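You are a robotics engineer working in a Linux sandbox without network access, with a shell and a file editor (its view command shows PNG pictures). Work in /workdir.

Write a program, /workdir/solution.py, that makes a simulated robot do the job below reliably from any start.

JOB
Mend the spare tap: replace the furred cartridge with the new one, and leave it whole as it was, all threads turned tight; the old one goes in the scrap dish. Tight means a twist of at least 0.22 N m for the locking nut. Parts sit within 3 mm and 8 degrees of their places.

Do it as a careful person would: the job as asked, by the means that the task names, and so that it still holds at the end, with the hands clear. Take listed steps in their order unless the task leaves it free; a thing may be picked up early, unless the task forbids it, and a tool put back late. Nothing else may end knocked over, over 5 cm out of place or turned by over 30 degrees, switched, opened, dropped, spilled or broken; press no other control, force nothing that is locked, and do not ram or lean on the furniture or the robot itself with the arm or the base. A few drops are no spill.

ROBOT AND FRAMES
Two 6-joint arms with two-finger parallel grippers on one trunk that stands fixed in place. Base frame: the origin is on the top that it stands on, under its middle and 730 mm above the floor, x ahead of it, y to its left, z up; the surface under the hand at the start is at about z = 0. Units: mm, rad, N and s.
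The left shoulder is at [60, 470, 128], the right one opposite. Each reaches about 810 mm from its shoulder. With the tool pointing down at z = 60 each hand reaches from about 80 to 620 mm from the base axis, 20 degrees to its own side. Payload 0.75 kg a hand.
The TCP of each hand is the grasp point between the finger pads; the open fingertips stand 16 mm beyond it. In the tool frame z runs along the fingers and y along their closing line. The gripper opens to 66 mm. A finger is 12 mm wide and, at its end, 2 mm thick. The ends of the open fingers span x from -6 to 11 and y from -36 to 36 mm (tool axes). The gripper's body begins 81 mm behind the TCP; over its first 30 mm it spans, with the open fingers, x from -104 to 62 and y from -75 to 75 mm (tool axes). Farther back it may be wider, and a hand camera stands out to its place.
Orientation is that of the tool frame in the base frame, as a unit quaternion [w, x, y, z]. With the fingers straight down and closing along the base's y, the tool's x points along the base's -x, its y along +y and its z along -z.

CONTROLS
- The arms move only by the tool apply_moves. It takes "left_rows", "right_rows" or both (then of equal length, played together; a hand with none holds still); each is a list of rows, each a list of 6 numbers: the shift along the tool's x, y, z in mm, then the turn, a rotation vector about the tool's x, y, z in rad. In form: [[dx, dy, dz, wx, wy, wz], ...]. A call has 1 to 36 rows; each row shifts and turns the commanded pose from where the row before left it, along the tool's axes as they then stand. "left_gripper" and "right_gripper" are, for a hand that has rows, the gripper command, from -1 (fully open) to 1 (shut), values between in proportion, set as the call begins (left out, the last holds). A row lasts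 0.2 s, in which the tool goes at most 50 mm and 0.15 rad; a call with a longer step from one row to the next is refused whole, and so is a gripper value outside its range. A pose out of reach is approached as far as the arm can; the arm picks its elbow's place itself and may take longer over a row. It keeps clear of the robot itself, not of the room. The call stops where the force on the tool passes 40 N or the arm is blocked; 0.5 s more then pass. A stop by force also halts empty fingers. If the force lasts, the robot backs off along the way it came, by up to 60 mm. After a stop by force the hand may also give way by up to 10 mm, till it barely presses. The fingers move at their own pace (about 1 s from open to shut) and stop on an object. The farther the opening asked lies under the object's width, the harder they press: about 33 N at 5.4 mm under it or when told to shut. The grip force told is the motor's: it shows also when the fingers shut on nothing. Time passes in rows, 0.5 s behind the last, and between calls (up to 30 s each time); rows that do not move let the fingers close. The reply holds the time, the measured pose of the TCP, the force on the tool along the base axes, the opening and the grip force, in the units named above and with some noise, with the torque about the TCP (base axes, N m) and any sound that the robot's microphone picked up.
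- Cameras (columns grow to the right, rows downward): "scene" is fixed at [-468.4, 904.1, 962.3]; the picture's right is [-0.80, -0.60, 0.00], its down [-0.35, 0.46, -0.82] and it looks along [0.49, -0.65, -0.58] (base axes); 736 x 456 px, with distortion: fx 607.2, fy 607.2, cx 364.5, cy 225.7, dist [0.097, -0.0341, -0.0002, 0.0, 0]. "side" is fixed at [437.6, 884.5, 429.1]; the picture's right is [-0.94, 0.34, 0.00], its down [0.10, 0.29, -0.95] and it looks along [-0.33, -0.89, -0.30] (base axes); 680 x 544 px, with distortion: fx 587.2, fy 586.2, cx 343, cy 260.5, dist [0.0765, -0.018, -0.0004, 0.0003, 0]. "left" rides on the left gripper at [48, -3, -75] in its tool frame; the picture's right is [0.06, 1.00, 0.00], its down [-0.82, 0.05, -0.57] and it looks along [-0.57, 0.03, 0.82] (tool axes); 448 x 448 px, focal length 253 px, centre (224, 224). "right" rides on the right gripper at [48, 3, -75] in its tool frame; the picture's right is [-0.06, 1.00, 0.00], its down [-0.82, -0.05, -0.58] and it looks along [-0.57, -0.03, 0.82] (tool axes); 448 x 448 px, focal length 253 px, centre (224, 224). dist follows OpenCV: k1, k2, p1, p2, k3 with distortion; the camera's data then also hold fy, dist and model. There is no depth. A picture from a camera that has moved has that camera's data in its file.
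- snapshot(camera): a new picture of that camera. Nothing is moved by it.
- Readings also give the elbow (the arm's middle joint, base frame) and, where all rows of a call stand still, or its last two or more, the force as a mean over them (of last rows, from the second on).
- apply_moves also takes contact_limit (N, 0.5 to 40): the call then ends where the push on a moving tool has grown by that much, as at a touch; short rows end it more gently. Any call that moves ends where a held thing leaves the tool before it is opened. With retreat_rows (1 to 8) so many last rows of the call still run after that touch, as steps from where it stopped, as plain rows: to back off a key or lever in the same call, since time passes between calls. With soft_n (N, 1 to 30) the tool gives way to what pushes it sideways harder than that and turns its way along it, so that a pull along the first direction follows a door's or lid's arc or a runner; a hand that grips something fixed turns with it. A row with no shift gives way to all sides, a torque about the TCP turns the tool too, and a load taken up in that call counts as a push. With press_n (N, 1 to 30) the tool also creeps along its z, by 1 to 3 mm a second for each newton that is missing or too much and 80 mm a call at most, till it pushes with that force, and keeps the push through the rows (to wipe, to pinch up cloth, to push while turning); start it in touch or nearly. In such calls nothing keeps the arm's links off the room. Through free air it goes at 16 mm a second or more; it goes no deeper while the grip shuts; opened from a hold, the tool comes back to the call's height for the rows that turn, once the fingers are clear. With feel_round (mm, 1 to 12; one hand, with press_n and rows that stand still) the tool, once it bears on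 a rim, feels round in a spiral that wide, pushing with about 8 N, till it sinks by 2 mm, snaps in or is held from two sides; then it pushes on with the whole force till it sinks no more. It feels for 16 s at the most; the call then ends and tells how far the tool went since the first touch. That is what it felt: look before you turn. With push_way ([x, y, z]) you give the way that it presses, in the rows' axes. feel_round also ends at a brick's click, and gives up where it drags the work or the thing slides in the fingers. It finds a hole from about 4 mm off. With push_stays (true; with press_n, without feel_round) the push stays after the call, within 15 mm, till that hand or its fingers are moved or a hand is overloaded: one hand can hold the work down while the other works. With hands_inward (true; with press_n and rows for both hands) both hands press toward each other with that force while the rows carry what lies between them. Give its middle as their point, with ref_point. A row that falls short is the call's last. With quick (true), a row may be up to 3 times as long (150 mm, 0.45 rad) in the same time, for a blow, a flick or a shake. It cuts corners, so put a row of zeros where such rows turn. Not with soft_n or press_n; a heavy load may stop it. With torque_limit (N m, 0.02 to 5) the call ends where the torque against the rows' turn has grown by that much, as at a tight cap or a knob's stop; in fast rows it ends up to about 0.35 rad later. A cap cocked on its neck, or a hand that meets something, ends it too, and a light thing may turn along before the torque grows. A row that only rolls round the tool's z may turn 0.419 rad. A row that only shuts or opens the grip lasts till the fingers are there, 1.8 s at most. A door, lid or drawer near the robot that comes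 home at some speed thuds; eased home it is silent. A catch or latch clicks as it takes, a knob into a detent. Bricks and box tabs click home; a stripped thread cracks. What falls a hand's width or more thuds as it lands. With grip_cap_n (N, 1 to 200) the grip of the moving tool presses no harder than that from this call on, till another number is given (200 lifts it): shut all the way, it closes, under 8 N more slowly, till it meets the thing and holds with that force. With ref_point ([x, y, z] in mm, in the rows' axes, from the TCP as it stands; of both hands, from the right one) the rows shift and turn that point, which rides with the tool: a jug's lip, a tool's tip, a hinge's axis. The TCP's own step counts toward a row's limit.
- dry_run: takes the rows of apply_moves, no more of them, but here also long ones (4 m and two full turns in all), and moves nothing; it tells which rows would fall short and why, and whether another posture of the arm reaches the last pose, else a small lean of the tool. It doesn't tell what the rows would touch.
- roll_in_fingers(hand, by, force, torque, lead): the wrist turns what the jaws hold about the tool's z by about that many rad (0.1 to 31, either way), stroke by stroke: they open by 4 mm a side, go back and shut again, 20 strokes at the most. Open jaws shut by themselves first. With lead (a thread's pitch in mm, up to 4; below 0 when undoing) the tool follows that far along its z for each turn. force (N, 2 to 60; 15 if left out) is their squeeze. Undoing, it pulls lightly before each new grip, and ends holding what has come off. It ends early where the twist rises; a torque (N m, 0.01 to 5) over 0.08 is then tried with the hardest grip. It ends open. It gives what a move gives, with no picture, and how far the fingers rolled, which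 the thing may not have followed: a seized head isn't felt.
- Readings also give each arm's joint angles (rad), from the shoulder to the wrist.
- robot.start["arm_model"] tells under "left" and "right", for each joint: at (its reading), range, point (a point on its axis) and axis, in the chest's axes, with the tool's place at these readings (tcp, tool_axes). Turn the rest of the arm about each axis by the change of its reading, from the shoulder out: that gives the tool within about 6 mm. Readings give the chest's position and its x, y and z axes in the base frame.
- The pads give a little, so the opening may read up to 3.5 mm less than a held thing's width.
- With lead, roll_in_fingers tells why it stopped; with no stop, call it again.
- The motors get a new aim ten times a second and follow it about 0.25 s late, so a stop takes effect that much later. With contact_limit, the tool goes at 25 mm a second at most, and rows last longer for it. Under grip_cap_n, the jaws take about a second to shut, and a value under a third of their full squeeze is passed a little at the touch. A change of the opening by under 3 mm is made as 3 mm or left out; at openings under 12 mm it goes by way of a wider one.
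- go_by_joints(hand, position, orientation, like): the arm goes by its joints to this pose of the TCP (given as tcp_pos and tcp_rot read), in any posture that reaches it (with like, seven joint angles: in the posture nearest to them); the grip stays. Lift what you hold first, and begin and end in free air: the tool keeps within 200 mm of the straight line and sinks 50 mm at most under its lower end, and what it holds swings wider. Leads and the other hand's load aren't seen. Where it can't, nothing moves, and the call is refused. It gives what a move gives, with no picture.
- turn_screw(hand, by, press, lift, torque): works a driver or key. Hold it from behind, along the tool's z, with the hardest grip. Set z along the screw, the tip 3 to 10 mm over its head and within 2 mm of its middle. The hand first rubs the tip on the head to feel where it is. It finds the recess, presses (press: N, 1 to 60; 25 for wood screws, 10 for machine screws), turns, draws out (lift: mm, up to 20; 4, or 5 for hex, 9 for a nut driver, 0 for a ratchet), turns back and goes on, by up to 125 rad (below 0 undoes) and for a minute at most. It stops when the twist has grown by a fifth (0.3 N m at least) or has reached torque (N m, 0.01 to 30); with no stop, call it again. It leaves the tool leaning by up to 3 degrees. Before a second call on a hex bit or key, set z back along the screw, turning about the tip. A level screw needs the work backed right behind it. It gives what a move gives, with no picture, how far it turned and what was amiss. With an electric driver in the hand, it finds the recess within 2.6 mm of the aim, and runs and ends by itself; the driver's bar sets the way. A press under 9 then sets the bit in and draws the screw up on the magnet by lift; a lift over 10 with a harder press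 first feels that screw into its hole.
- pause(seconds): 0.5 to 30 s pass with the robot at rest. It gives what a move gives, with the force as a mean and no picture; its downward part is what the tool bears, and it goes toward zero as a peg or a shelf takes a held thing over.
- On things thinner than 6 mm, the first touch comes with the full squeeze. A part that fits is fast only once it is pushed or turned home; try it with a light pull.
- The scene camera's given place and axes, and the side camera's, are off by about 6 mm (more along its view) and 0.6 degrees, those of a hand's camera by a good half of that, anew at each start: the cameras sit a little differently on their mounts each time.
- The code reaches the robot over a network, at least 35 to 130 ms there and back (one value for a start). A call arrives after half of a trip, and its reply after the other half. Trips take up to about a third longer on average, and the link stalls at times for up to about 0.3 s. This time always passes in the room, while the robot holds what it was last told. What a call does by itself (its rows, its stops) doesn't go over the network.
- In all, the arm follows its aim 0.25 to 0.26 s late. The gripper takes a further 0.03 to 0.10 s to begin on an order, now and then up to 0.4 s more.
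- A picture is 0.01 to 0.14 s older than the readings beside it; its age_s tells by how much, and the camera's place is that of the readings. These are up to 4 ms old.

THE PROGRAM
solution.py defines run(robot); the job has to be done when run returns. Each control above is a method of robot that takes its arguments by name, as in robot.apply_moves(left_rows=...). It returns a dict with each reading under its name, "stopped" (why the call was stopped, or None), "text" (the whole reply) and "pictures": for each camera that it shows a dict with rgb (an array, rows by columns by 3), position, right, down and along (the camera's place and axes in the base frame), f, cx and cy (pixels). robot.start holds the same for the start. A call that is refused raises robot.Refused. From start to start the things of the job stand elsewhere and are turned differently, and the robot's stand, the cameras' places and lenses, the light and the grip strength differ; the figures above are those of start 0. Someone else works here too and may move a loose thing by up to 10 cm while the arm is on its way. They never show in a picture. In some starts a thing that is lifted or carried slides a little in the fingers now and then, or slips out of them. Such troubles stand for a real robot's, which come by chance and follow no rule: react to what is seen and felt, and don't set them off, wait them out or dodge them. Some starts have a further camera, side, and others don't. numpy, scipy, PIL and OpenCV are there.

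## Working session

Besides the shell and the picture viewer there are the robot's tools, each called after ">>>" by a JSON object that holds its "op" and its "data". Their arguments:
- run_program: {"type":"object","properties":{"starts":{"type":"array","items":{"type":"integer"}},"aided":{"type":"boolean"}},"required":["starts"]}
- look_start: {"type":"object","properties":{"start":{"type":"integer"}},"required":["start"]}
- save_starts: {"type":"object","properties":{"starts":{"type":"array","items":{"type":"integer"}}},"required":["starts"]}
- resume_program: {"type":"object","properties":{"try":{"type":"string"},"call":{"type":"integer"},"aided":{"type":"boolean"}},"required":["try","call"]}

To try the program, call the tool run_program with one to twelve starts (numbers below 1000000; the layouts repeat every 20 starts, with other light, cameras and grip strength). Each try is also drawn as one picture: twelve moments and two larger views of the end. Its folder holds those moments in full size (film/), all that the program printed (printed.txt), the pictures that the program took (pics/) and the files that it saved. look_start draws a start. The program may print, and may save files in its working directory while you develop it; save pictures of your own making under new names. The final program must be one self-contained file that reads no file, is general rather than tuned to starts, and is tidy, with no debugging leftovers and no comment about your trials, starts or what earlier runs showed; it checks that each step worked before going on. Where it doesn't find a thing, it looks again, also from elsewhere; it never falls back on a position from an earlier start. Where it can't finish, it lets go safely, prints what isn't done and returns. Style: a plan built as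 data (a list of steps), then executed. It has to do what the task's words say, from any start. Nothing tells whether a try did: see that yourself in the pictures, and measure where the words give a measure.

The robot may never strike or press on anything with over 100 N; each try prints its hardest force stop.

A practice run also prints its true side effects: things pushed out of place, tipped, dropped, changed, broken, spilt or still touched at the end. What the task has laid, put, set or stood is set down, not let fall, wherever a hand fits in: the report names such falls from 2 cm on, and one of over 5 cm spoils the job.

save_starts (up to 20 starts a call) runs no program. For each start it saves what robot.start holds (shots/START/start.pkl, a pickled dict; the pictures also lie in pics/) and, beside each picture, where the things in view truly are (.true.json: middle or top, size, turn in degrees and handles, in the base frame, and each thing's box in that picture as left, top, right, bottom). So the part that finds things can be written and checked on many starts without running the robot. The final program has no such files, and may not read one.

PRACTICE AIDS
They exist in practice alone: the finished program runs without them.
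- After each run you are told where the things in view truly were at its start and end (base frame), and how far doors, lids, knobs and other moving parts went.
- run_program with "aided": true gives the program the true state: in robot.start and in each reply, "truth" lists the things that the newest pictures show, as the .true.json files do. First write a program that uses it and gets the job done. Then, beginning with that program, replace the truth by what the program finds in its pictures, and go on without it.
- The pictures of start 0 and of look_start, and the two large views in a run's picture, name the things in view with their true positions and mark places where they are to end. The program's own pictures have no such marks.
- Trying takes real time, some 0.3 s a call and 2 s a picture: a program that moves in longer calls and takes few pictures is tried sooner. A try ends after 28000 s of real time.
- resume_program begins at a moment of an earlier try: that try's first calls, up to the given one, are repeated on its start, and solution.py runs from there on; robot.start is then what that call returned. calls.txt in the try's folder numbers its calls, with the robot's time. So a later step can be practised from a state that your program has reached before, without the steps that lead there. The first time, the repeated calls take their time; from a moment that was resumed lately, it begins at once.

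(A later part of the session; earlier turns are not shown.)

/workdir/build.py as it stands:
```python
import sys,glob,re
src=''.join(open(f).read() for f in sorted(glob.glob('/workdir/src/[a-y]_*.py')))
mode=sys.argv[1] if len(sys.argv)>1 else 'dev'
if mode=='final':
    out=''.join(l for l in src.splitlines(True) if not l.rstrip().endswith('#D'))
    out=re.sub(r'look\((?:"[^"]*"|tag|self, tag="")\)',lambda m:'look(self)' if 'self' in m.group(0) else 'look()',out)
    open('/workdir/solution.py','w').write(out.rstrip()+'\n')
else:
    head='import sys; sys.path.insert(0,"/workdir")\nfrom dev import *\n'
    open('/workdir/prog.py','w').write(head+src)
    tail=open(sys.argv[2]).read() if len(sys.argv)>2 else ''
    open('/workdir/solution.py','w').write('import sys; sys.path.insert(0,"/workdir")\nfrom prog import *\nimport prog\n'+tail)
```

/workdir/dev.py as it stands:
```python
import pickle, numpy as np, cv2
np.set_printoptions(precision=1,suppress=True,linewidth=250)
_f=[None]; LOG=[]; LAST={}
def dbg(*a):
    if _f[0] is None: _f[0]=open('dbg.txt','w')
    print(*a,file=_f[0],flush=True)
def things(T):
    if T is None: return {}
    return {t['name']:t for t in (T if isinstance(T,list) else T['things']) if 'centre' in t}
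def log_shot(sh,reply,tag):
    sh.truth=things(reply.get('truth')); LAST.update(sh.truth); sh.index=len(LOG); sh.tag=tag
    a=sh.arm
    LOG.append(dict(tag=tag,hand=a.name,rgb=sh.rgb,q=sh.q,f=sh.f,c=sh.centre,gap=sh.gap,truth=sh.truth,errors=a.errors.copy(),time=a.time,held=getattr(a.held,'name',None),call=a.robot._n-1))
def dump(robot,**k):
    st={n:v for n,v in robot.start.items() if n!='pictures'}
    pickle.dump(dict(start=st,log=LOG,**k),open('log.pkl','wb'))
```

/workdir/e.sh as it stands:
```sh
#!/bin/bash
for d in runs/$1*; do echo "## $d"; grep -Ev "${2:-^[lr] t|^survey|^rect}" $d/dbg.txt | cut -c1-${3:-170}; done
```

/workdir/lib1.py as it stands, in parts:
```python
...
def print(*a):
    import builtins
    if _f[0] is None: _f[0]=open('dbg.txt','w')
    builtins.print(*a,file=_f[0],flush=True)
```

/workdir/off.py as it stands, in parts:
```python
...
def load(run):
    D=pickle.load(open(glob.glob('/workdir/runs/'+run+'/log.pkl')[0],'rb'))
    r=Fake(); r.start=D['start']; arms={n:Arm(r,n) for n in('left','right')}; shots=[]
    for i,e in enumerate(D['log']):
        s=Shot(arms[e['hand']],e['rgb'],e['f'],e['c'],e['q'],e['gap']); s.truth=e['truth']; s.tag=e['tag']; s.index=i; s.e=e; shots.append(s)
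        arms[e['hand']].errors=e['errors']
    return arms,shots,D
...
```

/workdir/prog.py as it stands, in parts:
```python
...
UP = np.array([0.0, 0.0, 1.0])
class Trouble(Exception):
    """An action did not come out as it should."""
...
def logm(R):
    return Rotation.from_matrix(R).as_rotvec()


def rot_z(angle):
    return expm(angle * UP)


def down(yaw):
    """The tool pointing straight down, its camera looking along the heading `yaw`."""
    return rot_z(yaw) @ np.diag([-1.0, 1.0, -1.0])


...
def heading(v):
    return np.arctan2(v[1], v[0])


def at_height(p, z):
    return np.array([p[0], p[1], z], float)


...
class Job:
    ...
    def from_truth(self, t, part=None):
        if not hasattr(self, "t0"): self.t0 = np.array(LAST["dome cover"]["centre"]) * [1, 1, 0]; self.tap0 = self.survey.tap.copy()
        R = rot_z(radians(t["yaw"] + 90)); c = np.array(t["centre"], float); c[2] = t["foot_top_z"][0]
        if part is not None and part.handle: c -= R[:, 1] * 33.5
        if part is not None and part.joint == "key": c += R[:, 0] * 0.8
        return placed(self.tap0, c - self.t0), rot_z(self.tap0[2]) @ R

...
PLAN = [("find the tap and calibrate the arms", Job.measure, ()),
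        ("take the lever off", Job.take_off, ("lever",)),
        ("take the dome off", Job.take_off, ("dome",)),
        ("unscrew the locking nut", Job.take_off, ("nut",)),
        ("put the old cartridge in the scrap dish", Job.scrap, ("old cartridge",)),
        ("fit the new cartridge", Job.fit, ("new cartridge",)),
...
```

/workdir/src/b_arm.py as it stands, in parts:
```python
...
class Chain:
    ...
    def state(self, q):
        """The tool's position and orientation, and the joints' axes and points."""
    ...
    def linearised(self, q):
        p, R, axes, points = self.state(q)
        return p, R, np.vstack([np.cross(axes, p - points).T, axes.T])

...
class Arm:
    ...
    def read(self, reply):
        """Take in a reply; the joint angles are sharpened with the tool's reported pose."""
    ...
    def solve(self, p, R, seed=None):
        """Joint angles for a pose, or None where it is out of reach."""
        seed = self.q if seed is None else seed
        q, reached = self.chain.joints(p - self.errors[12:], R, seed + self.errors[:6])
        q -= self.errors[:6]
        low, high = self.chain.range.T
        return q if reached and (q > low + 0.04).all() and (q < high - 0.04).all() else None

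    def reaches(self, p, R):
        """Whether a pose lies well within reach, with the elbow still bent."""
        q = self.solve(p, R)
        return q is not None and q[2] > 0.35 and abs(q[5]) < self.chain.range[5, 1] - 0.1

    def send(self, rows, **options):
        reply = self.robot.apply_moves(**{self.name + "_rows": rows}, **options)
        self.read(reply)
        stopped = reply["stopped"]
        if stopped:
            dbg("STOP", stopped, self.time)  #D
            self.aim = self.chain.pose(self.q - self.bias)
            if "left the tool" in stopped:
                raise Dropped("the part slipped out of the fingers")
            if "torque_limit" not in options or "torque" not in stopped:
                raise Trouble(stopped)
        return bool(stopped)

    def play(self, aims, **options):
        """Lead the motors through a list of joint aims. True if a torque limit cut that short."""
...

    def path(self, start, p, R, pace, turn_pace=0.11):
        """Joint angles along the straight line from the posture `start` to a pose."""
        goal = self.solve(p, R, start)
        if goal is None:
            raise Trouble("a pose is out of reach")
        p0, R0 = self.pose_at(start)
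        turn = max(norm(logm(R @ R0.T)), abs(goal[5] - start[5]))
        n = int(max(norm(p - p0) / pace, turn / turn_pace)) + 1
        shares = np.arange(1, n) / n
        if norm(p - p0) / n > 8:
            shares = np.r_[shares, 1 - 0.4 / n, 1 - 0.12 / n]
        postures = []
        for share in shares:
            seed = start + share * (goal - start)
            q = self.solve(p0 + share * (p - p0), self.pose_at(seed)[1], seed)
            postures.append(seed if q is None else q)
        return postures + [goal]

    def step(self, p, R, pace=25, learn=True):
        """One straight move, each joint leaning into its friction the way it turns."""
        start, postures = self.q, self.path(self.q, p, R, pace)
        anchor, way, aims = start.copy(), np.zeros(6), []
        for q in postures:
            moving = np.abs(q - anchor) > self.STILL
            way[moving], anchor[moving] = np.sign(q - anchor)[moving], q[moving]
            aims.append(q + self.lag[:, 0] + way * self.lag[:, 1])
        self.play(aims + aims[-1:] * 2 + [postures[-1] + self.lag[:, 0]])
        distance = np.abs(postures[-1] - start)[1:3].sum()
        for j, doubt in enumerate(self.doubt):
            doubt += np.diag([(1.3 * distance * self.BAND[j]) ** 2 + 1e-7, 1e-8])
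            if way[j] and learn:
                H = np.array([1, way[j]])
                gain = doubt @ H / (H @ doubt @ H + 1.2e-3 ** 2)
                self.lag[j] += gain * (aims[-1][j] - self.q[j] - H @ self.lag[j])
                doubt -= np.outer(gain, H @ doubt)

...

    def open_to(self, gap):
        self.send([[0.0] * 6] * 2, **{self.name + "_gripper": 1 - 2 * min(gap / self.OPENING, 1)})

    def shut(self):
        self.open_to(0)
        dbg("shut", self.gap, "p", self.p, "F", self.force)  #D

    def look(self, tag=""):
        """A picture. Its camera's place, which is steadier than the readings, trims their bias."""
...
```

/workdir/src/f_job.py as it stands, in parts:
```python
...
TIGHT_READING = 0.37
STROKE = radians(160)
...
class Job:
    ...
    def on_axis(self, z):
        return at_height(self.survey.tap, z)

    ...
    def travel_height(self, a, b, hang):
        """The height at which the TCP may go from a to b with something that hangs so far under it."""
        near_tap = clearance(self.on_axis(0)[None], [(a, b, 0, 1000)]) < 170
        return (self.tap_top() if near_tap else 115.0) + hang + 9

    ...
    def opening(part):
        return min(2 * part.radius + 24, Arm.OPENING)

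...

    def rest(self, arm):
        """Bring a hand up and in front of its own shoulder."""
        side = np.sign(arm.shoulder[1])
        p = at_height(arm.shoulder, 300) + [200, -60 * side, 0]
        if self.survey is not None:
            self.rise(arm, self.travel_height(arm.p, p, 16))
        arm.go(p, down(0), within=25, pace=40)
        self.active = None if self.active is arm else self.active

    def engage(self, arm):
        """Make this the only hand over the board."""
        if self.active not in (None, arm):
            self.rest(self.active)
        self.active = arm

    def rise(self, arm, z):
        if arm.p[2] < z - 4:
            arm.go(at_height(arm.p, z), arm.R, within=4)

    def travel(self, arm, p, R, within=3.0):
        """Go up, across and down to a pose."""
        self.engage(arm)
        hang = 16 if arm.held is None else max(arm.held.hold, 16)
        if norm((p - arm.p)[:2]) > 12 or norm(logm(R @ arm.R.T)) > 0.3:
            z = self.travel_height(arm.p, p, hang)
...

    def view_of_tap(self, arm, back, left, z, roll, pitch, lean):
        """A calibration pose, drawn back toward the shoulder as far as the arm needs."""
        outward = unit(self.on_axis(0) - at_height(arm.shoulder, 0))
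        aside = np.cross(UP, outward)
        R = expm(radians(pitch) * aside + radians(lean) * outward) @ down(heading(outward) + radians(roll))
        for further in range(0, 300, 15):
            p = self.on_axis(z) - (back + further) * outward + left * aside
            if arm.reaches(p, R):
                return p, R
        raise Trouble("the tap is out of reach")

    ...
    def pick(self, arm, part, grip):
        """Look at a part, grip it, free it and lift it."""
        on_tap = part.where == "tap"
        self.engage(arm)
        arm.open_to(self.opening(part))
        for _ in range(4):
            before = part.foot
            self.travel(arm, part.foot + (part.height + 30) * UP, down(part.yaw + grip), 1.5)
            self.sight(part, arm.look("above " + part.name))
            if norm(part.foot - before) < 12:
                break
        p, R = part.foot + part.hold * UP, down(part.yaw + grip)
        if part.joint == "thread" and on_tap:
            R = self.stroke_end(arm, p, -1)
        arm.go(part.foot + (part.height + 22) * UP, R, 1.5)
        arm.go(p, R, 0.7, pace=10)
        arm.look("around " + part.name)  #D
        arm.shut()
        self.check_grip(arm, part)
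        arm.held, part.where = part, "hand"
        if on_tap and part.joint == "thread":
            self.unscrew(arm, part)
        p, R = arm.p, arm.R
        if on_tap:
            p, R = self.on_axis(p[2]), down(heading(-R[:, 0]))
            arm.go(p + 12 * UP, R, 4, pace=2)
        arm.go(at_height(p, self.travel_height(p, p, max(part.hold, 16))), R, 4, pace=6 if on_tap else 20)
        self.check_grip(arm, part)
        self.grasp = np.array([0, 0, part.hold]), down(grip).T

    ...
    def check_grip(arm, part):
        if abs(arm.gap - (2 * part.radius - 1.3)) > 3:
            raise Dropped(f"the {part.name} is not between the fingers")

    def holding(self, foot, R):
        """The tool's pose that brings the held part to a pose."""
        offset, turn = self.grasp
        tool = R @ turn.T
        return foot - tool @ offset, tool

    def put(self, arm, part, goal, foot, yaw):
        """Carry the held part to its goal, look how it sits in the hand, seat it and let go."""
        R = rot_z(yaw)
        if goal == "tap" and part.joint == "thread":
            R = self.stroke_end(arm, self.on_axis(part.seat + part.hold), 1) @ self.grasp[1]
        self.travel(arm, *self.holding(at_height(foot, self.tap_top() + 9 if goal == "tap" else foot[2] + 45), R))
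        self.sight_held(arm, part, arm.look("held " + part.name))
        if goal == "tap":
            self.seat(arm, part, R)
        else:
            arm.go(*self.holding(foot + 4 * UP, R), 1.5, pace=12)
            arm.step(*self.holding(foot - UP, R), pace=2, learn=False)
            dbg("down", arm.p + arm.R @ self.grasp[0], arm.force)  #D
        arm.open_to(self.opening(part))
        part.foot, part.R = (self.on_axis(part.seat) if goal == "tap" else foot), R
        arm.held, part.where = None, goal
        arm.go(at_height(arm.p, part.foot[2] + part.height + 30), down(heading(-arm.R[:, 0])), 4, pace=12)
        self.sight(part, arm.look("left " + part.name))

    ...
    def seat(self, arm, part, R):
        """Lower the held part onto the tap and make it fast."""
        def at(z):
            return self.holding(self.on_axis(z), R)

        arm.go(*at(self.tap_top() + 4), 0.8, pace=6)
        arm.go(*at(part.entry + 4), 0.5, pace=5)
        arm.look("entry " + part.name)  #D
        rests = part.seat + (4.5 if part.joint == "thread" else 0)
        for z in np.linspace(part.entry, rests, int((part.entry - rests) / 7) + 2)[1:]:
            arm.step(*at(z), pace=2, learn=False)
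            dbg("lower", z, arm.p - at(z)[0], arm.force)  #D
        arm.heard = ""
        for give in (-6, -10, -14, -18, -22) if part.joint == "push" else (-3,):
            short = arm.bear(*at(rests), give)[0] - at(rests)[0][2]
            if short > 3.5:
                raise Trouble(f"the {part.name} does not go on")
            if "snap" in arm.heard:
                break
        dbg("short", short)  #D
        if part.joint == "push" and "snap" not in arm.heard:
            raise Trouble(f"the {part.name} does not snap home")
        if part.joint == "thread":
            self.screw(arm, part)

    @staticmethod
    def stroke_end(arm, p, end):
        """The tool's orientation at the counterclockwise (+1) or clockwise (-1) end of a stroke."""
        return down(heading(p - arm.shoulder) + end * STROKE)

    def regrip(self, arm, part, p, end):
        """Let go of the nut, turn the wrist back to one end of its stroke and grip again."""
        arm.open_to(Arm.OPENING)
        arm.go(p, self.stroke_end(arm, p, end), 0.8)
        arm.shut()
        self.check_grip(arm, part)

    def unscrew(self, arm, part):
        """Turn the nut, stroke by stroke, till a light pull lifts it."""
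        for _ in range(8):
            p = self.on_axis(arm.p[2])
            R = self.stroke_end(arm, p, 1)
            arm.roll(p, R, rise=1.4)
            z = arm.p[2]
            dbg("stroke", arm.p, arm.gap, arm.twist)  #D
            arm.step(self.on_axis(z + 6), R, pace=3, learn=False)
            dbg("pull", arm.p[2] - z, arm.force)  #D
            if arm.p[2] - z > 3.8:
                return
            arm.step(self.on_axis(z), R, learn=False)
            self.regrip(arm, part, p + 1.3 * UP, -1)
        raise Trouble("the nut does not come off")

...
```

```bash
cd /workdir; python3 - <<'E'
import re
s=open('src/b_arm.py').read()
a=s.index('    def step(self'); b=s.index('    def open_to(')
s=s[:a]+'''    def step(self, p, R, pace=30, via=(), learn=True):
        """One move along straight lines, each joint leaning into its friction the way it turns."""
        postures = [self.q]
        for pose in (*via, (p, R)):
            postures += self.path(postures[-1], *pose, pace)
        anchor, way, aims = self.q.copy(), np.zeros(6), []
        for q in postures[1:]:
            moving = np.abs(q - anchor) > self.STILL
            way[moving], anchor[moving] = np.sign(q - anchor)[moving], q[moving]
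            aims.append(q + self.lag[:, 0] + way * self.lag[:, 1])
        self.play(aims + aims[-1:] * 2 + [postures[-1] + self.lag[:, 0]])
        distance = np.abs(postures[-1] - postures[0])[1:3].sum()
        log_step(self, postures, aims, way, learn)  #D
        for j, doubt in enumerate(self.doubt):
            doubt += np.diag([(1.3 * distance * self.BAND[j]) ** 2 + 1e-7, 1e-8])
            if way[j] and learn:
                H = np.array([1, way[j]])
                gain = doubt @ H / (H @ doubt @ H + 1.2e-3 ** 2)
                self.lag[j] += gain * (aims[-1][j] - self.q[j] - H @ self.lag[j])
                doubt -= np.outer(gain, H @ doubt)

    def go(self, p, R, within=3.0, pace=30, via=()):
        """Move through free air to a pose, correcting till it is met. Height counts for half."""
        for _ in range(5):
            self.step(p, R, pace, via)
            via = ()
            if norm((p - self.p) * [1, 1, 0.5]) < within and norm(logm(R @ self.R.T)) < 0.01 * within:
                break
        dbg(self.name[0], "t", self.time, "n", _ + 1, "to", p, "e", p - self.p, np.degrees(logm(R @ self.R.T)), "F", self.force, "gap", self.gap)  #D

    def bear(self, give):
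        """Bear up or down as a spring would that is stretched by `give` mm; 0 makes the arm limp."""
        lever = self.chain.linearised(self.q)[2][2]
        friction = np.clip(lever / 100, -1, 1) * self.lag[:, 1] * np.clip(give / 2, -1, 1)
        push = friction + give * lever / (lever @ lever)
        shares = (0.3, 0.6, 0.85, 1, 1) if abs(give) > 2 else (1,)
        self.play([self.q + self.lag[:, 0] + share * push for share in shares])
        dbg("bear", give, "at", self.p, "F", self.force, "gap", self.gap)  #D

    def roll(self, angle, pace=0.4, **options):
        """Roll the tool, counterclockwise as seen from above. True if a torque limit ended that."""
        n = int(abs(angle) / pace) + 1
        for rows in np.array_split(np.arange(n), n // 37 + 1):
            self.aim = self.aim[0], self.aim[1] @ rot_z(-angle * len(rows) / n)
            if self.send([[0.0] * 5 + [-angle / n]] * len(rows), **options):
                return True
        return False

'''+s[b:]
s=s.replace("turn_pace=0.11):","turn_pace=0.13):")
open('src/b_arm.py','w').write(s)

s=open('src/f_job.py').read()
a=s.index('    def rest(self'); b=s.index('    def view_of_tap')
s=s[:a]+'''    def rest(self, arm):
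        """Bring a hand up and in front of its own shoulder."""
        p = at_height(arm.shoulder, 300) + [200, -60 * np.sign(arm.shoulder[1]), 0]
        arm.go(p, down(0), 25, 40, self.way_to(arm, p, down(0)))
        self.active = None if self.active is arm else self.active

    def engage(self, arm):
        """Make this the only hand over the board."""
        if self.active not in (None, arm):
            self.rest(self.active)
        self.active = arm

    def way_to(self, arm, p, R):
        """The corners of the way up, across and down to a pose."""
        if norm((p - arm.p)[:2]) < 12 and norm(logm(R @ arm.R.T)) < 0.3:
            return []
        z = self.travel_height(arm.p, p, 16 if arm.held is None else max(arm.held.hold, 16))
        return [(at_height(at, z), turned) for at, turned in ((arm.p, arm.R), (p, R)) if at[2] < z - 4]

    def travel(self, arm, p, R, within=3.0):
        self.engage(arm)
        arm.go(p, R, within, via=self.way_to(arm, p, R))

'''+s[b:]
s=s.replace('''        if part.joint == "thread" and on_tap:
            R = self.stroke_end(arm, p, -1)
        arm.go(part.foot + (part.height + 22) * UP, R, 1.5)
        arm.go(p, R, 0.7, pace=10)
''','''        arm.go(p, R, 0.8, pace=12, via=[(part.foot + (part.height + 24) * UP, R)])
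        if part.joint == "thread" and on_tap:
            arm.roll(self.stroke(arm, -1))
''')
s=s.replace('''            arm.go(p + 12 * UP, R, 4, pace=2)
        arm.go(at_height(p, self.travel_height(p, p, max(part.hold, 16))), R, 4, pace=6 if on_tap else 20)
''','''            arm.go(p + 12 * UP, R, 4, pace=3)
        arm.go(at_height(p, self.travel_height(p, p, max(part.hold, 16))), R, 5, pace=8 if on_tap else 25)
''')
s=s.replace('''            R = self.stroke_end(arm, self.on_axis(part.seat + part.hold), 1) @ self.grasp[1]
''','''            R = down(heading(foot - arm.shoulder) + STROKE) @ self.grasp[1]
''')
s=s.replace("arm.go(*self.holding(foot + 4 * UP, R), 1.5, pace=12)","arm.go(*self.holding(foot + 5 * UP, R), 2, pace=15)")
a=s.index('        arm.heard = ""'); 
s=s[:a]+'''        arm.heard = ""
        for give in (-4, -8, -12, -16, -20) if part.joint == "push" else (-2.5,):
            arm.bear(give)
            short = arm.p[2] - at(rests)[0][2]
            if short > 3.5 and give < -4 or "snap" in arm.heard:
                break
        arm.bear(0)
        dbg("short", short)  #D
        if short > 3.5 or part.joint == "push" and "snap" not in arm.heard:
            raise Trouble(f"the {part.name} does not go home")
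        if part.joint == "thread":
            self.screw(arm, part)

    @staticmethod
    def stroke(arm, end):
        """The roll that is left to the counterclockwise (+1) or clockwise (-1) end of the wrist's way."""
        return end * STROKE - arm.q[5] * np.sign(arm.chain.state(arm.q)[2][5, 2])

    def regrip(self, arm, part, end):
        """Let go of the nut, roll the wrist back to one end of its way and grip again."""
        arm.open_to(self.opening(part))
        arm.roll(self.stroke(arm, end))
        p, R = self.on_axis(arm.p[2]), down(heading(-arm.R[:, 0]))
        if norm(arm.p - p) > 1.3 or norm(logm(R @ arm.R.T)) > 0.015:
            arm.go(p, R, 1.0)
        arm.shut()
        self.check_grip(arm, part)

    def unscrew(self, arm, part):
        """Turn the nut, stroke by stroke, till a light pull lifts it."""
        for _ in range(8):
            arm.roll(0.5, pace=0.1)
            arm.roll(self.stroke(arm, 1), pace=0.3)
            z = arm.p[2]
            dbg("stroke", arm.p, arm.gap, arm.twist)  #D
            arm.step(self.on_axis(z + 9), down(heading(-arm.R[:, 0])), pace=4, learn=False)
            dbg("pull", arm.p[2] - z, arm.force)  #D
            if arm.p[2] - z > 3.5:
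                return
            self.regrip(arm, part, -1)
        raise Trouble("the nut does not come off")

    def screw(self, arm, part):
        """Turn the nut down, stroke by stroke, and then in small steps till it is tight."""
        for stroke in range(7):
            arm.bear(-1.5)
            stopped = arm.roll(self.stroke(arm, -1), pace=0.25 if stroke < 2 else 0.1, torque_limit=0.15)
            dbg("stroke", arm.p, arm.gap, arm.twist, stopped, np.degrees(arm.q[5]))  #D
            arm.bear(0)
            if stopped:
                break
            self.regrip(arm, part, 1)
        else:
            raise Trouble("the nut does not get tight")
        if self.stroke(arm, -1) > -radians(25):
            self.regrip(arm, part, 0)
        for _ in range(9):
            arm.roll(-radians(2.5), pace=0.03)
            dbg("tighten", arm.twist, arm.p, arm.gap)  #D
            if arm.twist > TIGHT_READING:
                arm.bear(0)
                return
        raise Trouble("the nut does not get tight")

'''
open('src/f_job.py','w').write(s)
s=open('src/b_arm.py').read()
s=s.replace("self.aim = self.chain.pose(self.q - self.bias)","self.aim = self.chain.pose(self.q - self.bias)")
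open('src/b_arm.py','w').write(s)
E
cat >> dev.py <<'E'
STEPS=[]
def log_step(a,postures,aims,way,learn):
    STEPS.append(dict(hand=a.name,t=a.time,q0=postures[0],goal=postures[-1],aim=aims[-1],way=way.copy(),q=a.q.copy(),lag=a.lag.copy(),learn=learn,n=len(aims),held=getattr(a.held,'name',None),bias=a.bias.copy(),prev=postures[-2]))
E
sed -i 's/pickle.dump(dict(start=st,log=LOG,/pickle.dump(dict(start=st,log=LOG,steps=STEPS,/' dev.py
cat > t_full.py <<'E'
import traceback,time
def run(robot):
    job=Job(robot); t0=time.time()
    try:
        for text,action,args in PLAN:
          for attempt in range(3):
            dbg('=====',text,robot._n-1,round(time.time()-t0))
            try:
                action(job,*args); break
            except Dropped as e:
                arm=job.active; part=job.parts[args[0]]; print('DROP',text,arm.time,arm.p); dbg('DROP',arm.p,traceback.format_exc()[-900:])
                arm.held=None; arm.open_to(66); arm.look('dropped')
                p=at_height(arm.p,max(arm.p[2],200)); arm.go(p,down(heading(-arm.R[:,0])),10); arm.look('dropped')
                T=things(robot.snapshot(camera='scene')['truth']); LAST.update(T); t=LAST[job.NAMES[part.name]]; print(t); dbg(t)
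                part.foot,part.R=job.from_truth(t,part)
                if t['tilt']>10:
                    for y in(0,60,-60):
                        p=at_height(part.foot,200)
                        for a in job.arms:
                            if a.reaches(p,down(radians(y))): job.travel(a,p,down(radians(y)),10); a.look('lying'); break
                    raise
                part.where='tap' if part.foot[2]>100 else 'board'
    except Exception as e:
        dbg(traceback.format_exc()); print('FAILED',text,repr(e))
        job.active.look('fail')
    finally: dump(robot,tap=job.survey and job.survey.tap,board=job.survey and job.survey.board)
E
python3 build.py dev t_full.py; python3 - <<'E'
import sys; sys.path.insert(0,'/workdir')
from off import *
arms,shots,D=load('017*')
for a in arms.values():
    a.q=shots[2].q if a.name=='left' else shots[10].q
    for y in(-1,0,1):
        p=np.array([145,45,150.]); q=a.solve(p,down(heading(p-a.shoulder)+y)); a.q=q; print(a.name,y,q[5],Job.stroke(a,0))
E
```

```text
left -1 -1.0371430036990972 1.0371430036990972
left 0 -0.03747064304905688 0.03747064304905688
left 1 0.962270230814415 -0.962270230814415
right -1 0.9728047173767348 0.9728047173767348
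right 0 -0.027135597511751184 -0.027135597511751184
right 1 -1.0269661488495627 -1.0269661488495627
```

>>> {"op": "run_program", "data": {"starts": [2,1,10,7], "aided": true}}

```text
start 2: the program ran to its end; ended at 586 s after 321 calls; force stops 0; side effects: none; picture: runs/018_start2/film.png
truly, at the start (base frame, mm): new cartridge middle [121.0, -97.0, 46.0], turned 93.0 degrees; dome cover middle [145.0, 45.0, 140.0], turned -90.0 degrees; tap lever middle [145.0, 79.0, 173.0], turned -90.0 degrees; scrap dish top [145.0, -175.0, 19.0], turned -90.0 degrees; tap body middle [145.0, 71.0, 73.0], turned -90.0 degrees; tap board middle [195.0, 55.0, 8.0], turned -90.0 degrees; scrap dish middle [145.0, -175.0, 26.0], turned -90.0 degrees; spare tap leaflet middle [439.0, 322.0, 133.0], turned -89.0 degrees
truly, at the end (base frame, mm): new cartridge middle [144.0, 46.0, 142.0], turned -90.0 degrees; dome cover middle [145.0, 45.0, 140.0], turned -90.0 degrees; tap lever middle [145.0, 79.0, 173.0], turned -90.0 degrees; furred cartridge middle [144.0, -173.0, 50.0], turned -90.0 degrees; scrap dish top [145.0, -175.0, 19.0], turned -90.0 degrees; spare tap leaflet middle [439.0, 322.0, 133.0], turned -89.0 degrees; scrap dish middle [145.0, -175.0, 26.0], turned -90.0 degrees
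DROP unscrew the locking nut 183.6 [138.6  42.9 192.5]
{'name': 'locking nut', 'centre': [145.0, 45.0, 139.0], 'size': [44.0, 44.0, 28.0], 'yaw': -149.0, 'tilt': 0, 'foot_top_z': [126.0, 153.0]}

start 1: the program ran to its end; ended at 215 s after 112 calls; force stops 1, the hardest at 40 N; side effects: tap nut is still touched; picture: runs/018_start1/film.png
truly, at the start (base frame, mm): new cartridge middle [318.0, -114.0, 46.0], turned 57.0 degrees; dome cover middle [245.0, 45.0, 140.0], turned -90.0 degrees; tap lever middle [245.0, 79.0, 173.0], turned -90.0 degrees; scrap dish top [189.0, -161.0, 19.0], turned -99.0 degrees; tap body middle [245.0, 71.0, 73.0], turned -90.0 degrees; scrap dish middle [189.0, -161.0, 26.0], turned -99.0 degrees; tap board middle [295.0, 55.0, 8.0], turned -90.0 degrees; spare tap leaflet middle [550.0, 276.0, 133.0], turned -85.0 degrees
truly, at the end (base frame, mm): new cartridge middle [318.0, -114.0, 46.0], turned 57.0 degrees; locking nut middle [241.0, 45.0, 141.0], turned 138.0 degrees; dome cover middle [340.0, 205.0, 36.0], turned -90.0 degrees; tap lever middle [369.0, 78.0, 27.0], turned -90.0 degrees; furred cartridge middle [239.0, 45.0, 142.0], turned -92.0 degrees; scrap dish top [189.0, -161.0, 19.0], turned -99.0 degrees; tap body middle [242.0, 71.0, 73.0], turned -92.0 degrees; tap board middle [295.0, 55.0, 8.0], turned -90.0 degrees; scrap dish middle [189.0, -161.0, 26.0], turned -99.0 degrees; spare tap leaflet middle [550.0, 276.0, 133.0], turned -85.0 degrees
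DROP unscrew the locking nut 185.5 [248.4  43.9 191.6]
{'name': 'locking nut', 'centre': [245.0, 45.0, 139.0], 'size': [44.0, 44.0, 28.0], 'yaw': -177.0, 'tilt': 0, 'foot_top_z': [125.0, 153.0]}
FAILED unscrew the locking nut Trouble('stopped in row 3 (left hand): the force on the tool passed its limit at 40 N (the readings are from after the stop); the commanded pose is now the measured one')

start 10: the program ran to its end; ended at 243 s after 118 calls; force stops 0; side effects: none; picture: runs/018_start10/film.png
truly, at the start (base frame, mm): new cartridge middle [290.0, -79.0, 46.0], turned 173.0 degrees; dome cover middle [195.0, -55.0, 140.0], turned -90.0 degrees; tap lever middle [195.0, -21.0, 173.0], turned -90.0 degrees; scrap dish top [160.0, -279.0, 19.0], turned -64.0 degrees; scrap dish middle [160.0, -279.0, 26.0], turned -64.0 degrees
truly, at the end (base frame, mm): new cartridge middle [290.0, -79.0, 46.0], turned 173.0 degrees; locking nut middle [197.0, -65.0, 157.0], turned 78.0 degrees; dome cover middle [275.0, -184.0, 36.0], turned -91.0 degrees; tap lever middle [321.0, 17.0, 27.0], turned -90.0 degrees; furred cartridge middle [192.0, -59.0, 142.0], turned -90.0 degrees; scrap dish top [160.0, -279.0, 19.0], turned -64.0 degrees; tap body middle [194.0, -33.0, 73.0], turned -92.0 degrees; tap board middle [245.0, -45.0, 8.0], turned -90.0 degrees; scrap dish middle [160.0, -279.0, 26.0], turned -64.0 degrees; spare tap leaflet middle [512.0, 141.0, 133.0], turned -86.0 degrees
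DROP unscrew the locking nut 224.8 [218.8 -94.1 207.9]
{'name': 'locking nut', 'centre': [197.0, -65.0, 157.0], 'size': [44.0, 44.0, 28.0], 'yaw': 78.0, 'tilt': 38, 'foot_top_z': [127.0, 187.0]}
FAILED unscrew the locking nut Dropped('the part slipped out of the fingers')

start 7: the program ran to its end; ended at 258 s after 135 calls; force stops 0; side effects: none; picture: runs/018_start7/film.png
truly, at the start (base frame, mm): new cartridge middle [139.0, -74.0, 46.0], turned 160.0 degrees; dome cover middle [195.0, 45.0, 140.0], turned -90.0 degrees; tap lever middle [195.0, 79.0, 173.0], turned -90.0 degrees; scrap dish top [195.0, -175.0, 19.0], turned -90.0 degrees; tap body middle [195.0, 71.0, 73.0], turned -90.0 degrees; scrap dish middle [195.0, -175.0, 26.0], turned -90.0 degrees; tap board middle [245.0, 55.0, 8.0], turned -90.0 degrees; spare tap leaflet middle [524.0, 317.0, 133.0], turned -88.0 degrees
truly, at the end (base frame, mm): 
DROP unscrew the locking nut 214.0 [194.4  99.9 206.8]
{'name': 'locking nut', 'centre': [195.0, 45.0, 137.0], 'size': [44.0, 44.0, 28.0], 'yaw': -90.0, 'tilt': 0, 'foot_top_z': [123.0, 150.0]}
DROP unscrew the locking nut 231.2 [191.3  40.6 147.5]
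{'name': 'locking nut', 'centre': [195.0, 45.0, 137.0], 'size': [44.0, 44.0, 28.0], 'yaw': -90.0, 'tilt': 0, 'foot_top_z': [123.0, 150.0]}
DROP unscrew the locking nut 252.5 [191.3  40.4 146.4]
{'name': 'locking nut', 'centre': [195.0, 45.0, 137.0], 'size': [44.0, 44.0, 28.0], 'yaw': -90.0, 'tilt': 0, 'foot_top_z': [123.0, 150.0]}
FAILED put the old cartridge in the scrap dish Trouble('the old cartridge is out of reach')
```

```bash
cd /workdir; ./e.sh 018 '^[lr] t|^survey|^rect|^lower|^shut|^down|SIGHT|^bear' 150
```

```text
## runs/018_start1
===== find the tap and calibrate the arms 0 0
===== take the lever off 34 52
ROUTE lever tap -> board left -90.0 [372.4  42.   15. ] -0.4770178359541374
   heard pop 97.8
HELD 18 held lever [1.  0.4 0.5] -0.1 tilt 0 40.0
===== take the dome off 56 80
ROUTE dome tap -> board left 0.0 [343.6 202.2  15. ] -0.4770178359541374
   heard pop 128.2
HELD 22 held dome [-0.7  0.5  1.6] -0.3 tilt 0 49.6
===== unscrew the locking nut 73 103
ROUTE nut tap -> board left 0.0 [254.1 262.9  15. ] -0.4770178359541374
stroke [247.1  43.4 148.2] 43.8 -0.07
pull 3.490455761312205 [ -4.9  11.1 -16.3]
stroke [247.3  42.9 156.8] 43.8 0.0
pull 3.666651188472997 [-0.9  0.2 -8.8]
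STOP stopped in row 4 (left hand): the held thing left the tool; the commanded pose is now the measured one 185.5
DROP [248.4  43.9 191.6] elf.pick(arm, part, grip)
    ~~~~~~~~~^^^^^^^^^^^^^^^^^
  File "/workdir/prog.py", line 845, in pick
    arm.go(at_height(p, self.travel_height(p, p, max(part.hold, 16))), R, 5, pace=8 if on_tap else 25)
    ~~~~~~^^^^^^^^^^^^^^^^^^^^^^^^^^^^^^^^^^^^^^^^^^^^^^^^^^^^^^^^^^^^^^^^^^^^^^^^^^^^^^^^^^^^^^^^^^^^
  File "/workdir/prog.py", line 317, in go
    self.step(p, R, pace, via)
    ~~~~~~~~~^^^^^^^^^^^^^^^^^
  File "/workdir/prog.py", line 303, in step
    self.play(aims + aims[-1:] * 2 + [postures[-1] + self.lag[:, 0]])
    ~~~~~~~~~^^^^^^^^^^^^^^^^^^^^^^^^^^^^^^^^^^^^^^^^^^^^^^^^^^^^^^^^
  File "/workdir/prog.py", line 271, in play
    if self.send(rows[first:first + 36], **options):
       ~~~~~~~~~^^^^^^^^^^^^^^^^^^^^^^^^^^^^^^^^^^^
  File "/workdir/prog.py", line 255, in send
    raise Dropped("the part slipped out of the fingers")
prog.Dropped: the part slipped out of the fingers

{'name': 'locking nut', 'centre': [245.0, 45.0, 139.0], 'size': [44.0, 44.0, 28.0], 'yaw': -177.0, 'tilt': 0, 'foot_top_z': [125.0, 153.0]}
===== unscrew the locking nut 98 150
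ROUTE nut tap -> board left 0.0 [254.1 262.9  15. ] -0.4770178359541374
stroke [247.3  42.9 147.8] 43.8 -0.02
pull 3.8454504461389547 [ -5.    8.4 -15.8]
STOP stopped in row 3 (left hand): the force on the tool passed its limit at 40 N (the readings are from after the stop); the commanded pose is now th
Traceback (most recent call last):
  File "solution.py", line 12, in run
    action(job,*args); break
    ~~~~~~^^^^^^^^^^^
  File "/workdir/prog.py", line 758, in take_off
    self.bring(self.parts[name], "board")
    ~~~~~~~~~~^^^^^^^^^^^^^^^^^^^^^^^^^^^
  File "/workdir/prog.py", line 779, in bring
    self.pick(arm, part, grip)
    ~~~~~~~~~^^^^^^^^^^^^^^^^^
  File "/workdir/prog.py", line 845, in pick
    arm.go(at_height(p, self.travel_height(p, p, max(part.hold, 16))), R, 5, pace=8 if on_tap else 25)
    ~~~~~~^^^^^^^^^^^^^^^^^^^^^^^^^^^^^^^^^^^^^^^^^^^^^^^^^^^^^^^^^^^^^^^^^^^^^^^^^^^^^^^^^^^^^^^^^^^^
  File "/workdir/prog.py", line 317, in go
    self.step(p, R, pace, via)
    ~~~~~~~~~^^^^^^^^^^^^^^^^^
  File "/workdir/prog.py", line 303, in step
    self.play(aims + aims[-1:] * 2 + [postures[-1] + self.lag[:, 0]])
    ~~~~~~~~~^^^^^^^^^^^^^^^^^^^^^^^^^^^^^^^^^^^^^^^^^^^^^^^^^^^^^^^^
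  File "/workdir/prog.py", line 271, in play
    if self.send(rows[first:first + 36], **options):
       ~~~~~~~~~^^^^^^^^^^^^^^^^^^^^^^^^^^^^^^^^^^^
  File "/workdir/prog.py", line 257, in send
    raise Trouble(stopped)
prog.Trouble: stopped in row 3 (left hand): the force on the tool passed its limit at 40 N (the readings are from after the stop); the commanded pose 

## runs/018_start10
===== find the tap and calibrate the arms 0 0
===== take the lever off 34 50
ROUTE lever tap -> board right -90.0 [317.6 -11.2  15. ] 0.5139813595311357
   heard pop 98.9
HELD 18 held lever [-1.1  0.5  0.2] -0.1 tilt 1 40.0
===== take the dome off 53 79
ROUTE dome tap -> board right 0.0 [ 274.2 -181.6   15. ] 0.5139813595311357
   heard pop 133.2
HELD 22 held dome [-0.  -0.6 -0.5] 0.1 tilt 1 49.6
===== unscrew the locking nut 73 107
ROUTE nut tap -> board right 0.0 [ 320.  -261.2   15. ] 0.5139813595311357
stroke [192.2 -53.4 147.4] 43.9 -0.05
pull 1.6398186918097508 [ -3.3 -12.4 -16.2]
stroke [193.1 -53.5 154.8] 43.8 -0.05
pull 1.1421132782728023 [ -2.4 -10.1 -16.6]
stroke [193.1 -54.3 161.2] 43.8 -0.08
pull 2.0779696038120505 [ -3.2 -11.8 -18.3]
stroke [192.9 -54.2 170.4] 43.4 -0.05
pull 9.499431013174672 [ 1.   2.9 -0.6]
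STOP stopped in row 12 (right hand): the held thing left the tool; the commanded pose is now the measured one 224.8
DROP [218.8 -94.1 207.9]  9 if goal == "tap" else foot[2] + 45), R))
    ~~~~~~~~~~~^^^^^^^^^^^^^^^^^^^^^^^^^^^^^^^^^^^^^^^^^^^^^^^^^^^^^^^^^^^^^^^^^^^^^^^^^^^^^^^^^^^^^^^^^^^^^^^
  File "/workdir/prog.py", line 715, in travel
    arm.go(p, R, within, via=self.way_to(arm, p, R))
    ~~~~~~^^^^^^^^^^^^^^^^^^^^^^^^^^^^^^^^^^^^^^^^^^
  File "/workdir/prog.py", line 317, in go
    self.step(p, R, pace, via)
    ~~~~~~~~~^^^^^^^^^^^^^^^^^
  File "/workdir/prog.py", line 303, in step
    self.play(aims + aims[-1:] * 2 + [postures[-1] + self.lag[:, 0]])
    ~~~~~~~~~^^^^^^^^^^^^^^^^^^^^^^^^^^^^^^^^^^^^^^^^^^^^^^^^^^^^^^^^
  File "/workdir/prog.py", line 271, in play
    if self.send(rows[first:first + 36], **options):
       ~~~~~~~~~^^^^^^^^^^^^^^^^^^^^^^^^^^^^^^^^^^^
  File "/workdir/prog.py", line 255, in send
    raise Dropped("the part slipped out of the fingers")
prog.Dropped: the part slipped out of the fingers

{'name': 'locking nut', 'centre': [197.0, -65.0, 157.0], 'size': [44.0, 44.0, 28.0], 'yaw': 78.0, 'tilt': 38, 'foot_top_z': [127.0, 187.0]}
Traceback (most recent call last):
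  File "solution.py", line 12, in run
    action(job,*args); break
    ~~~~~~^^^^^^^^^^^
  File "/workdir/prog.py", line 758, in take_off
    self.bring(self.parts[name], "board")
    ~~~~~~~~~~^^^^^^^^^^^^^^^^^^^^^^^^^^^
  File "/workdir/prog.py", line 780, in bring
    self.put(arm, part, stop, foot, yaw)
    ~~~~~~~~^^^^^^^^^^^^^^^^^^^^^^^^^^^^
  File "/workdir/prog.py", line 865, in put
    self.travel(arm, *self.holding(at_height(foot, self.tap_top() + 9 if goal == "tap" else foot[2] + 45), R))
    ~~~~~~~~~~~^^^^^^^^^^^^^^^^^^^^^^^^^^^^^^^^^^^^^^^^^^^^^^^^^^^^^^^^^^^^^^^^^^^^^^^^^^^^^^^^^^^^^^^^^^^^^^^
  File "/workdir/prog.py", line 715, in travel
    arm.go(p, R, within, via=self.way_to(arm, p, R))
    ~~~~~~^^^^^^^^^^^^^^^^^^^^^^^^^^^^^^^^^^^^^^^^^^
  File "/workdir/prog.py", line 317, in go
    self.step(p, R, pace, via)
    ~~~~~~~~~^^^^^^^^^^^^^^^^^
  File "/workdir/prog.py", line 303, in step
    self.play(aims + aims[-1:] * 2 + [postures[-1] + self.lag[:, 0]])
    ~~~~~~~~~^^^^^^^^^^^^^^^^^^^^^^^^^^^^^^^^^^^^^^^^^^^^^^^^^^^^^^^^
  File "/workdir/prog.py", line 271, in play
    if self.send(rows[first:first + 36], **options):
       ~~~~~~~~~^^^^^^^^^^^^^^^^^^^^^^^^^^^^^^^^^^^
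  File "/workdir/prog.py", line 255, in send
    raise Dropped("the part slipped out of the fingers")
prog.Dropped: the part slipped out of the fingers

## runs/018_start2
===== find the tap and calibrate the arms 0 0
===== take the lever off 34 51
ROUTE lever tap -> board left -90.0 [264.   41.3  15. ] -0.7413116033793685
   heard pop 93.7
HELD 18 held lever [0.6 0.1 2.5] -0.1 tilt 1 40.1
===== take the dome off 54 75
ROUTE dome tap -> board left 0.0 [236.2 201.7  15. ] -0.7413116033793685
   heard pop 124.4
HELD 22 held dome [0.2 0.2 1.3] -0.4 tilt 1 49.7
===== unscrew the locking nut 73 100
ROUTE nut tap -> board left 0.0 [147.  262.9  15. ] -0.7413116033793685
stroke [138.2  42.6 148.8] 44.4 -0.04
pull 2.3999152121154452 [ -1.7   8.9 -17. ]
stroke [138.1  42.5 157.8] 44.4 -0.03
pull 3.690109649350177 [ -1.2   3.8 -14.1]
STOP stopped in row 3 (left hand): the held thing left the tool; the commanded pose is now the measured one 183.6
DROP [138.6  42.9 192.5] elf.pick(arm, part, grip)
    ~~~~~~~~~^^^^^^^^^^^^^^^^^
  File "/workdir/prog.py", line 845, in pick
    arm.go(at_height(p, self.travel_height(p, p, max(part.hold, 16))), R, 5, pace=8 if on_tap else 25)
    ~~~~~~^^^^^^^^^^^^^^^^^^^^^^^^^^^^^^^^^^^^^^^^^^^^^^^^^^^^^^^^^^^^^^^^^^^^^^^^^^^^^^^^^^^^^^^^^^^^
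  File "/workdir/prog.py", line 317, in go
    self.step(p, R, pace, via)
    ~~~~~~~~~^^^^^^^^^^^^^^^^^
  File "/workdir/prog.py", line 303, in step
    self.play(aims + aims[-1:] * 2 + [postures[-1] + self.lag[:, 0]])
    ~~~~~~~~~^^^^^^^^^^^^^^^^^^^^^^^^^^^^^^^^^^^^^^^^^^^^^^^^^^^^^^^^
  File "/workdir/prog.py", line 271, in play
    if self.send(rows[first:first + 36], **options):
       ~~~~~~~~~^^^^^^^^^^^^^^^^^^^^^^^^^^^^^^^^^^^
  File "/workdir/prog.py", line 255, in send
    raise Dropped("the part slipped out of the fingers")
prog.Dropped: the part slipped out of the fingers

{'name': 'locking nut', 'centre': [145.0, 45.0, 139.0], 'size': [44.0, 44.0, 28.0], 'yaw': -149.0, 'tilt': 0, 'foot_top_z': [126.0, 153.0]}
===== unscrew the locking nut 100 144
ROUTE nut tap -> board left 0.0 [147.  262.9  15. ] -0.7413116033793685
stroke [138.1  42.8 148.6] 43.7 -0.02
pull 3.4026101555900823 [ -2.7   8.2 -16.3]
stroke [138.6  43.1 157.1] 43.9 0.01
pull 8.836838343455156 [-1.   0.8 -2.2]
HELD 30 held nut [0.4 0.6 4.8] 137.8 tilt 0 43.9
===== put the old cartridge in the scrap dish 127 207
ROUTE old cartridge tap -> dish right 0.0 [ 135.7 -176.8   19. ] 0.0
HELD 34 held old cartridge [ 0.9 -0.1 -2.5] -3.6 tilt 2 28.6
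===== fit the new cartridge 151 233
ROUTE new cartridge board -> tap right 29.999999999999996 [138.6  43.1 111. ] -0.7413116033793685
HELD 38 held new cartridge [-1.3  0.9  2. ] -0.3 tilt 0 28.3
short -1.0794384727446413
===== screw the locking nut on tight 187 274
ROUTE nut board -> tap left 0.0 [138.6  43.1 123. ] -0.7413116033793685
HELD 43 held nut [ 0.3 -1.1  4.3] 135.8 tilt 2 43.7
short 2.191069812242773
stroke [138.   43.7 156.1] 43.7 -0.01 False -159.8043713198199
stroke [138.3  42.9 156.7] 43.9 0.01 False -159.5141057230246
stroke [138.2  43.1 155.6] 44.4 0.06 False -159.61040938046517
stroke [138.4  43.3 154. ] 44.4 0.07 False -159.51383196871853
STOP stopped in row 28 (left hand): the torque grew by the amount asked; the commanded pose is now the measured one 468.1
stroke [138.1  43.6 154.2] 44.4 -0.42 True 7.341383376316912
tighten 0.32 [138.2  43.6 154.3] 44.4
tighten 0.43 [138.2  43.5 154.1] 44.4
===== press the dome on 250 397
ROUTE dome board -> tap left 0.0 [138.6  43.1 119. ] -0.7413116033793685
HELD 48 held dome [-1.  -0.2  5.3] -0.2 tilt 3 49.7
   heard snap 527.6
short -1.0657485252168897
===== press the lever on 287 441
ROUTE lever board -> tap left -90.0 [138.6  43.1 161. ] -0.7413116033793685
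HELD 53 held lever [-1.4  0.1 -1.9] -0.1 tilt 0 40.1
   heard snap 576.0
short 0.32284159537425694
===== take the hands away 319 480
## runs/018_start7
===== find the tap and calibrate the arms 0 0
===== take the lever off 34 52
ROUTE lever tap -> board left -90.0 [317.2  37.4  15. ] -1.2165619281534832
   heard pop 94.4
HELD 18 held lever [-0.4 -0.1 -0.5] -0.2 tilt 1 40.0
===== take the dome off 53 76
ROUTE dome tap -> board left 0.0 [290.7 198.1  15. ] -1.2165619281534832
   heard pop 121.1
HELD 22 held dome [-0.6 -0.5 -0.5] -0.2 tilt 1 49.6
===== unscrew the locking nut 69 99
ROUTE nut tap -> board left 0.0 [202. 260.  15.] -1.2165619281534832
stroke [191.9  39.6 147.8] 44.0 -0.02
pull 3.0647030456410107 [ -1.5   4.4 -13.8]
stroke [191.7  40.3 156.4] 44.3 -0.04
pull 1.4127313063616498 [ -1.6   1.9 -13.7]
stroke [191.4  39.8 163.2] 44.6 -0.04
pull 2.9669352014769856 [ -1.3   5.5 -10.6]
stroke [191.7  40.3 169.9] 44.3 0.0
pull 6.923240435499565 [-1.2  6.6 -6.9]
STOP stopped in row 5 (left hand): the held thing left the tool; the commanded pose is now the measured one 214.0
DROP [194.4  99.9 206.8]  9 if goal == "tap" else foot[2] + 45), R))
    ~~~~~~~~~~~^^^^^^^^^^^^^^^^^^^^^^^^^^^^^^^^^^^^^^^^^^^^^^^^^^^^^^^^^^^^^^^^^^^^^^^^^^^^^^^^^^^^^^^^^^^^^^^
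  File "/workdir/prog.py", line 715, in travel
    arm.go(p, R, within, via=self.way_to(arm, p, R))
    ~~~~~~^^^^^^^^^^^^^^^^^^^^^^^^^^^^^^^^^^^^^^^^^^
  File "/workdir/prog.py", line 317, in go
    self.step(p, R, pace, via)
    ~~~~~~~~~^^^^^^^^^^^^^^^^^
  File "/workdir/prog.py", line 303, in step
    self.play(aims + aims[-1:] * 2 + [postures[-1] + self.lag[:, 0]])
    ~~~~~~~~~^^^^^^^^^^^^^^^^^^^^^^^^^^^^^^^^^^^^^^^^^^^^^^^^^^^^^^^^
  File "/workdir/prog.py", line 271, in play
    if self.send(rows[first:first + 36], **options):
       ~~~~~~~~~^^^^^^^^^^^^^^^^^^^^^^^^^^^^^^^^^^^
  File "/workdir/prog.py", line 255, in send
    raise Dropped("the part slipped out of the fingers")
prog.Dropped: the part slipped out of the fingers

{'name': 'locking nut', 'centre': [195.0, 45.0, 137.0], 'size': [44.0, 44.0, 28.0], 'yaw': -90.0, 'tilt': 0, 'foot_top_z': [123.0, 150.0]}
===== unscrew the locking nut 108 193
ROUTE nut tap -> board left 0.0 [202. 260.  15.] -1.2165619281534832
DROP [191.3  40.6 147.5] Traceback (most recent call last):
  File "solution.py", line 12, in run
    action(job,*args); break
    ~~~~~~^^^^^^^^^^^
  File "/workdir/prog.py", line 758, in take_off
    self.bring(self.parts[name], "board")
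    ~~~~~~~~~~^^^^^^^^^^^^^^^^^^^^^^^^^^^
  File "/workdir/prog.py", line 779, in bring
    self.pick(arm, part, grip)
    ~~~~~~~~~^^^^^^^^^^^^^^^^^
  File "/workdir/prog.py", line 837, in pick
    self.check_grip(arm, part)
    ~~~~~~~~~~~~~~~^^^^^^^^^^^
  File "/workdir/prog.py", line 852, in check_grip
    raise Dropped(f"the {part.name} is not between the fingers")
prog.Dropped: the nut is not between the fingers

{'name': 'locking nut', 'centre': [195.0, 45.0, 137.0], 'size': [44.0, 44.0, 28.0], 'yaw': -90.0, 'tilt': 0, 'foot_top_z': [123.0, 150.0]}
===== unscrew the locking nut 121 205
ROUTE nut tap -> board left 0.0 [202. 260.  15.] -1.2165619281534832
DROP [191.3  40.4 146.4] Traceback (most recent call last):
  File "solution.py", line 12, in run
    action(job,*args); break
    ~~~~~~^^^^^^^^^^^
  File "/workdir/prog.py", line 758, in take_off
    self.bring(self.parts[name], "board")
    ~~~~~~~~~~^^^^^^^^^^^^^^^^^^^^^^^^^^^
  File "/workdir/prog.py", line 779, in bring
    self.pick(arm, part, grip)
    ~~~~~~~~~^^^^^^^^^^^^^^^^^
  File "/workdir/prog.py", line 837, in pick
    self.check_grip(arm, part)
    ~~~~~~~~~~~~~~~^^^^^^^^^^^
  File "/workdir/prog.py", line 852, in check_grip
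    raise Dropped(f"the {part.name} is not between the fingers")
prog.Dropped: the nut is not between the fingers

{'name': 'locking nut', 'centre': [195.0, 45.0, 137.0], 'size': [44.0, 44.0, 28.0], 'yaw': -90.0, 'tilt': 0, 'foot_top_z': [123.0, 150.0]}
===== put the old cartridge in the scrap dish 134 218
Traceback (most recent call last):
  File "solution.py", line 12, in run
    action(job,*args); break
    ~~~~~~^^^^^^^^^^^
  File "/workdir/prog.py", line 761, in scrap
    self.bring(self.parts[name], "dish")
    ~~~~~~~~~~^^^^^^^^^^^^^^^^^^^^^^^^^^
  File "/workdir/prog.py", line 777, in bring
    arm, grip, stop, foot, yaw = self.route(part, goal)
                                 ~~~~~~~~~~^^^^^^^^^^^^
  File "/workdir/prog.py", line 799, in route
    raise Trouble(f"the {part.name} is out of reach")
prog.Trouble: the old cartridge is out of reach
```

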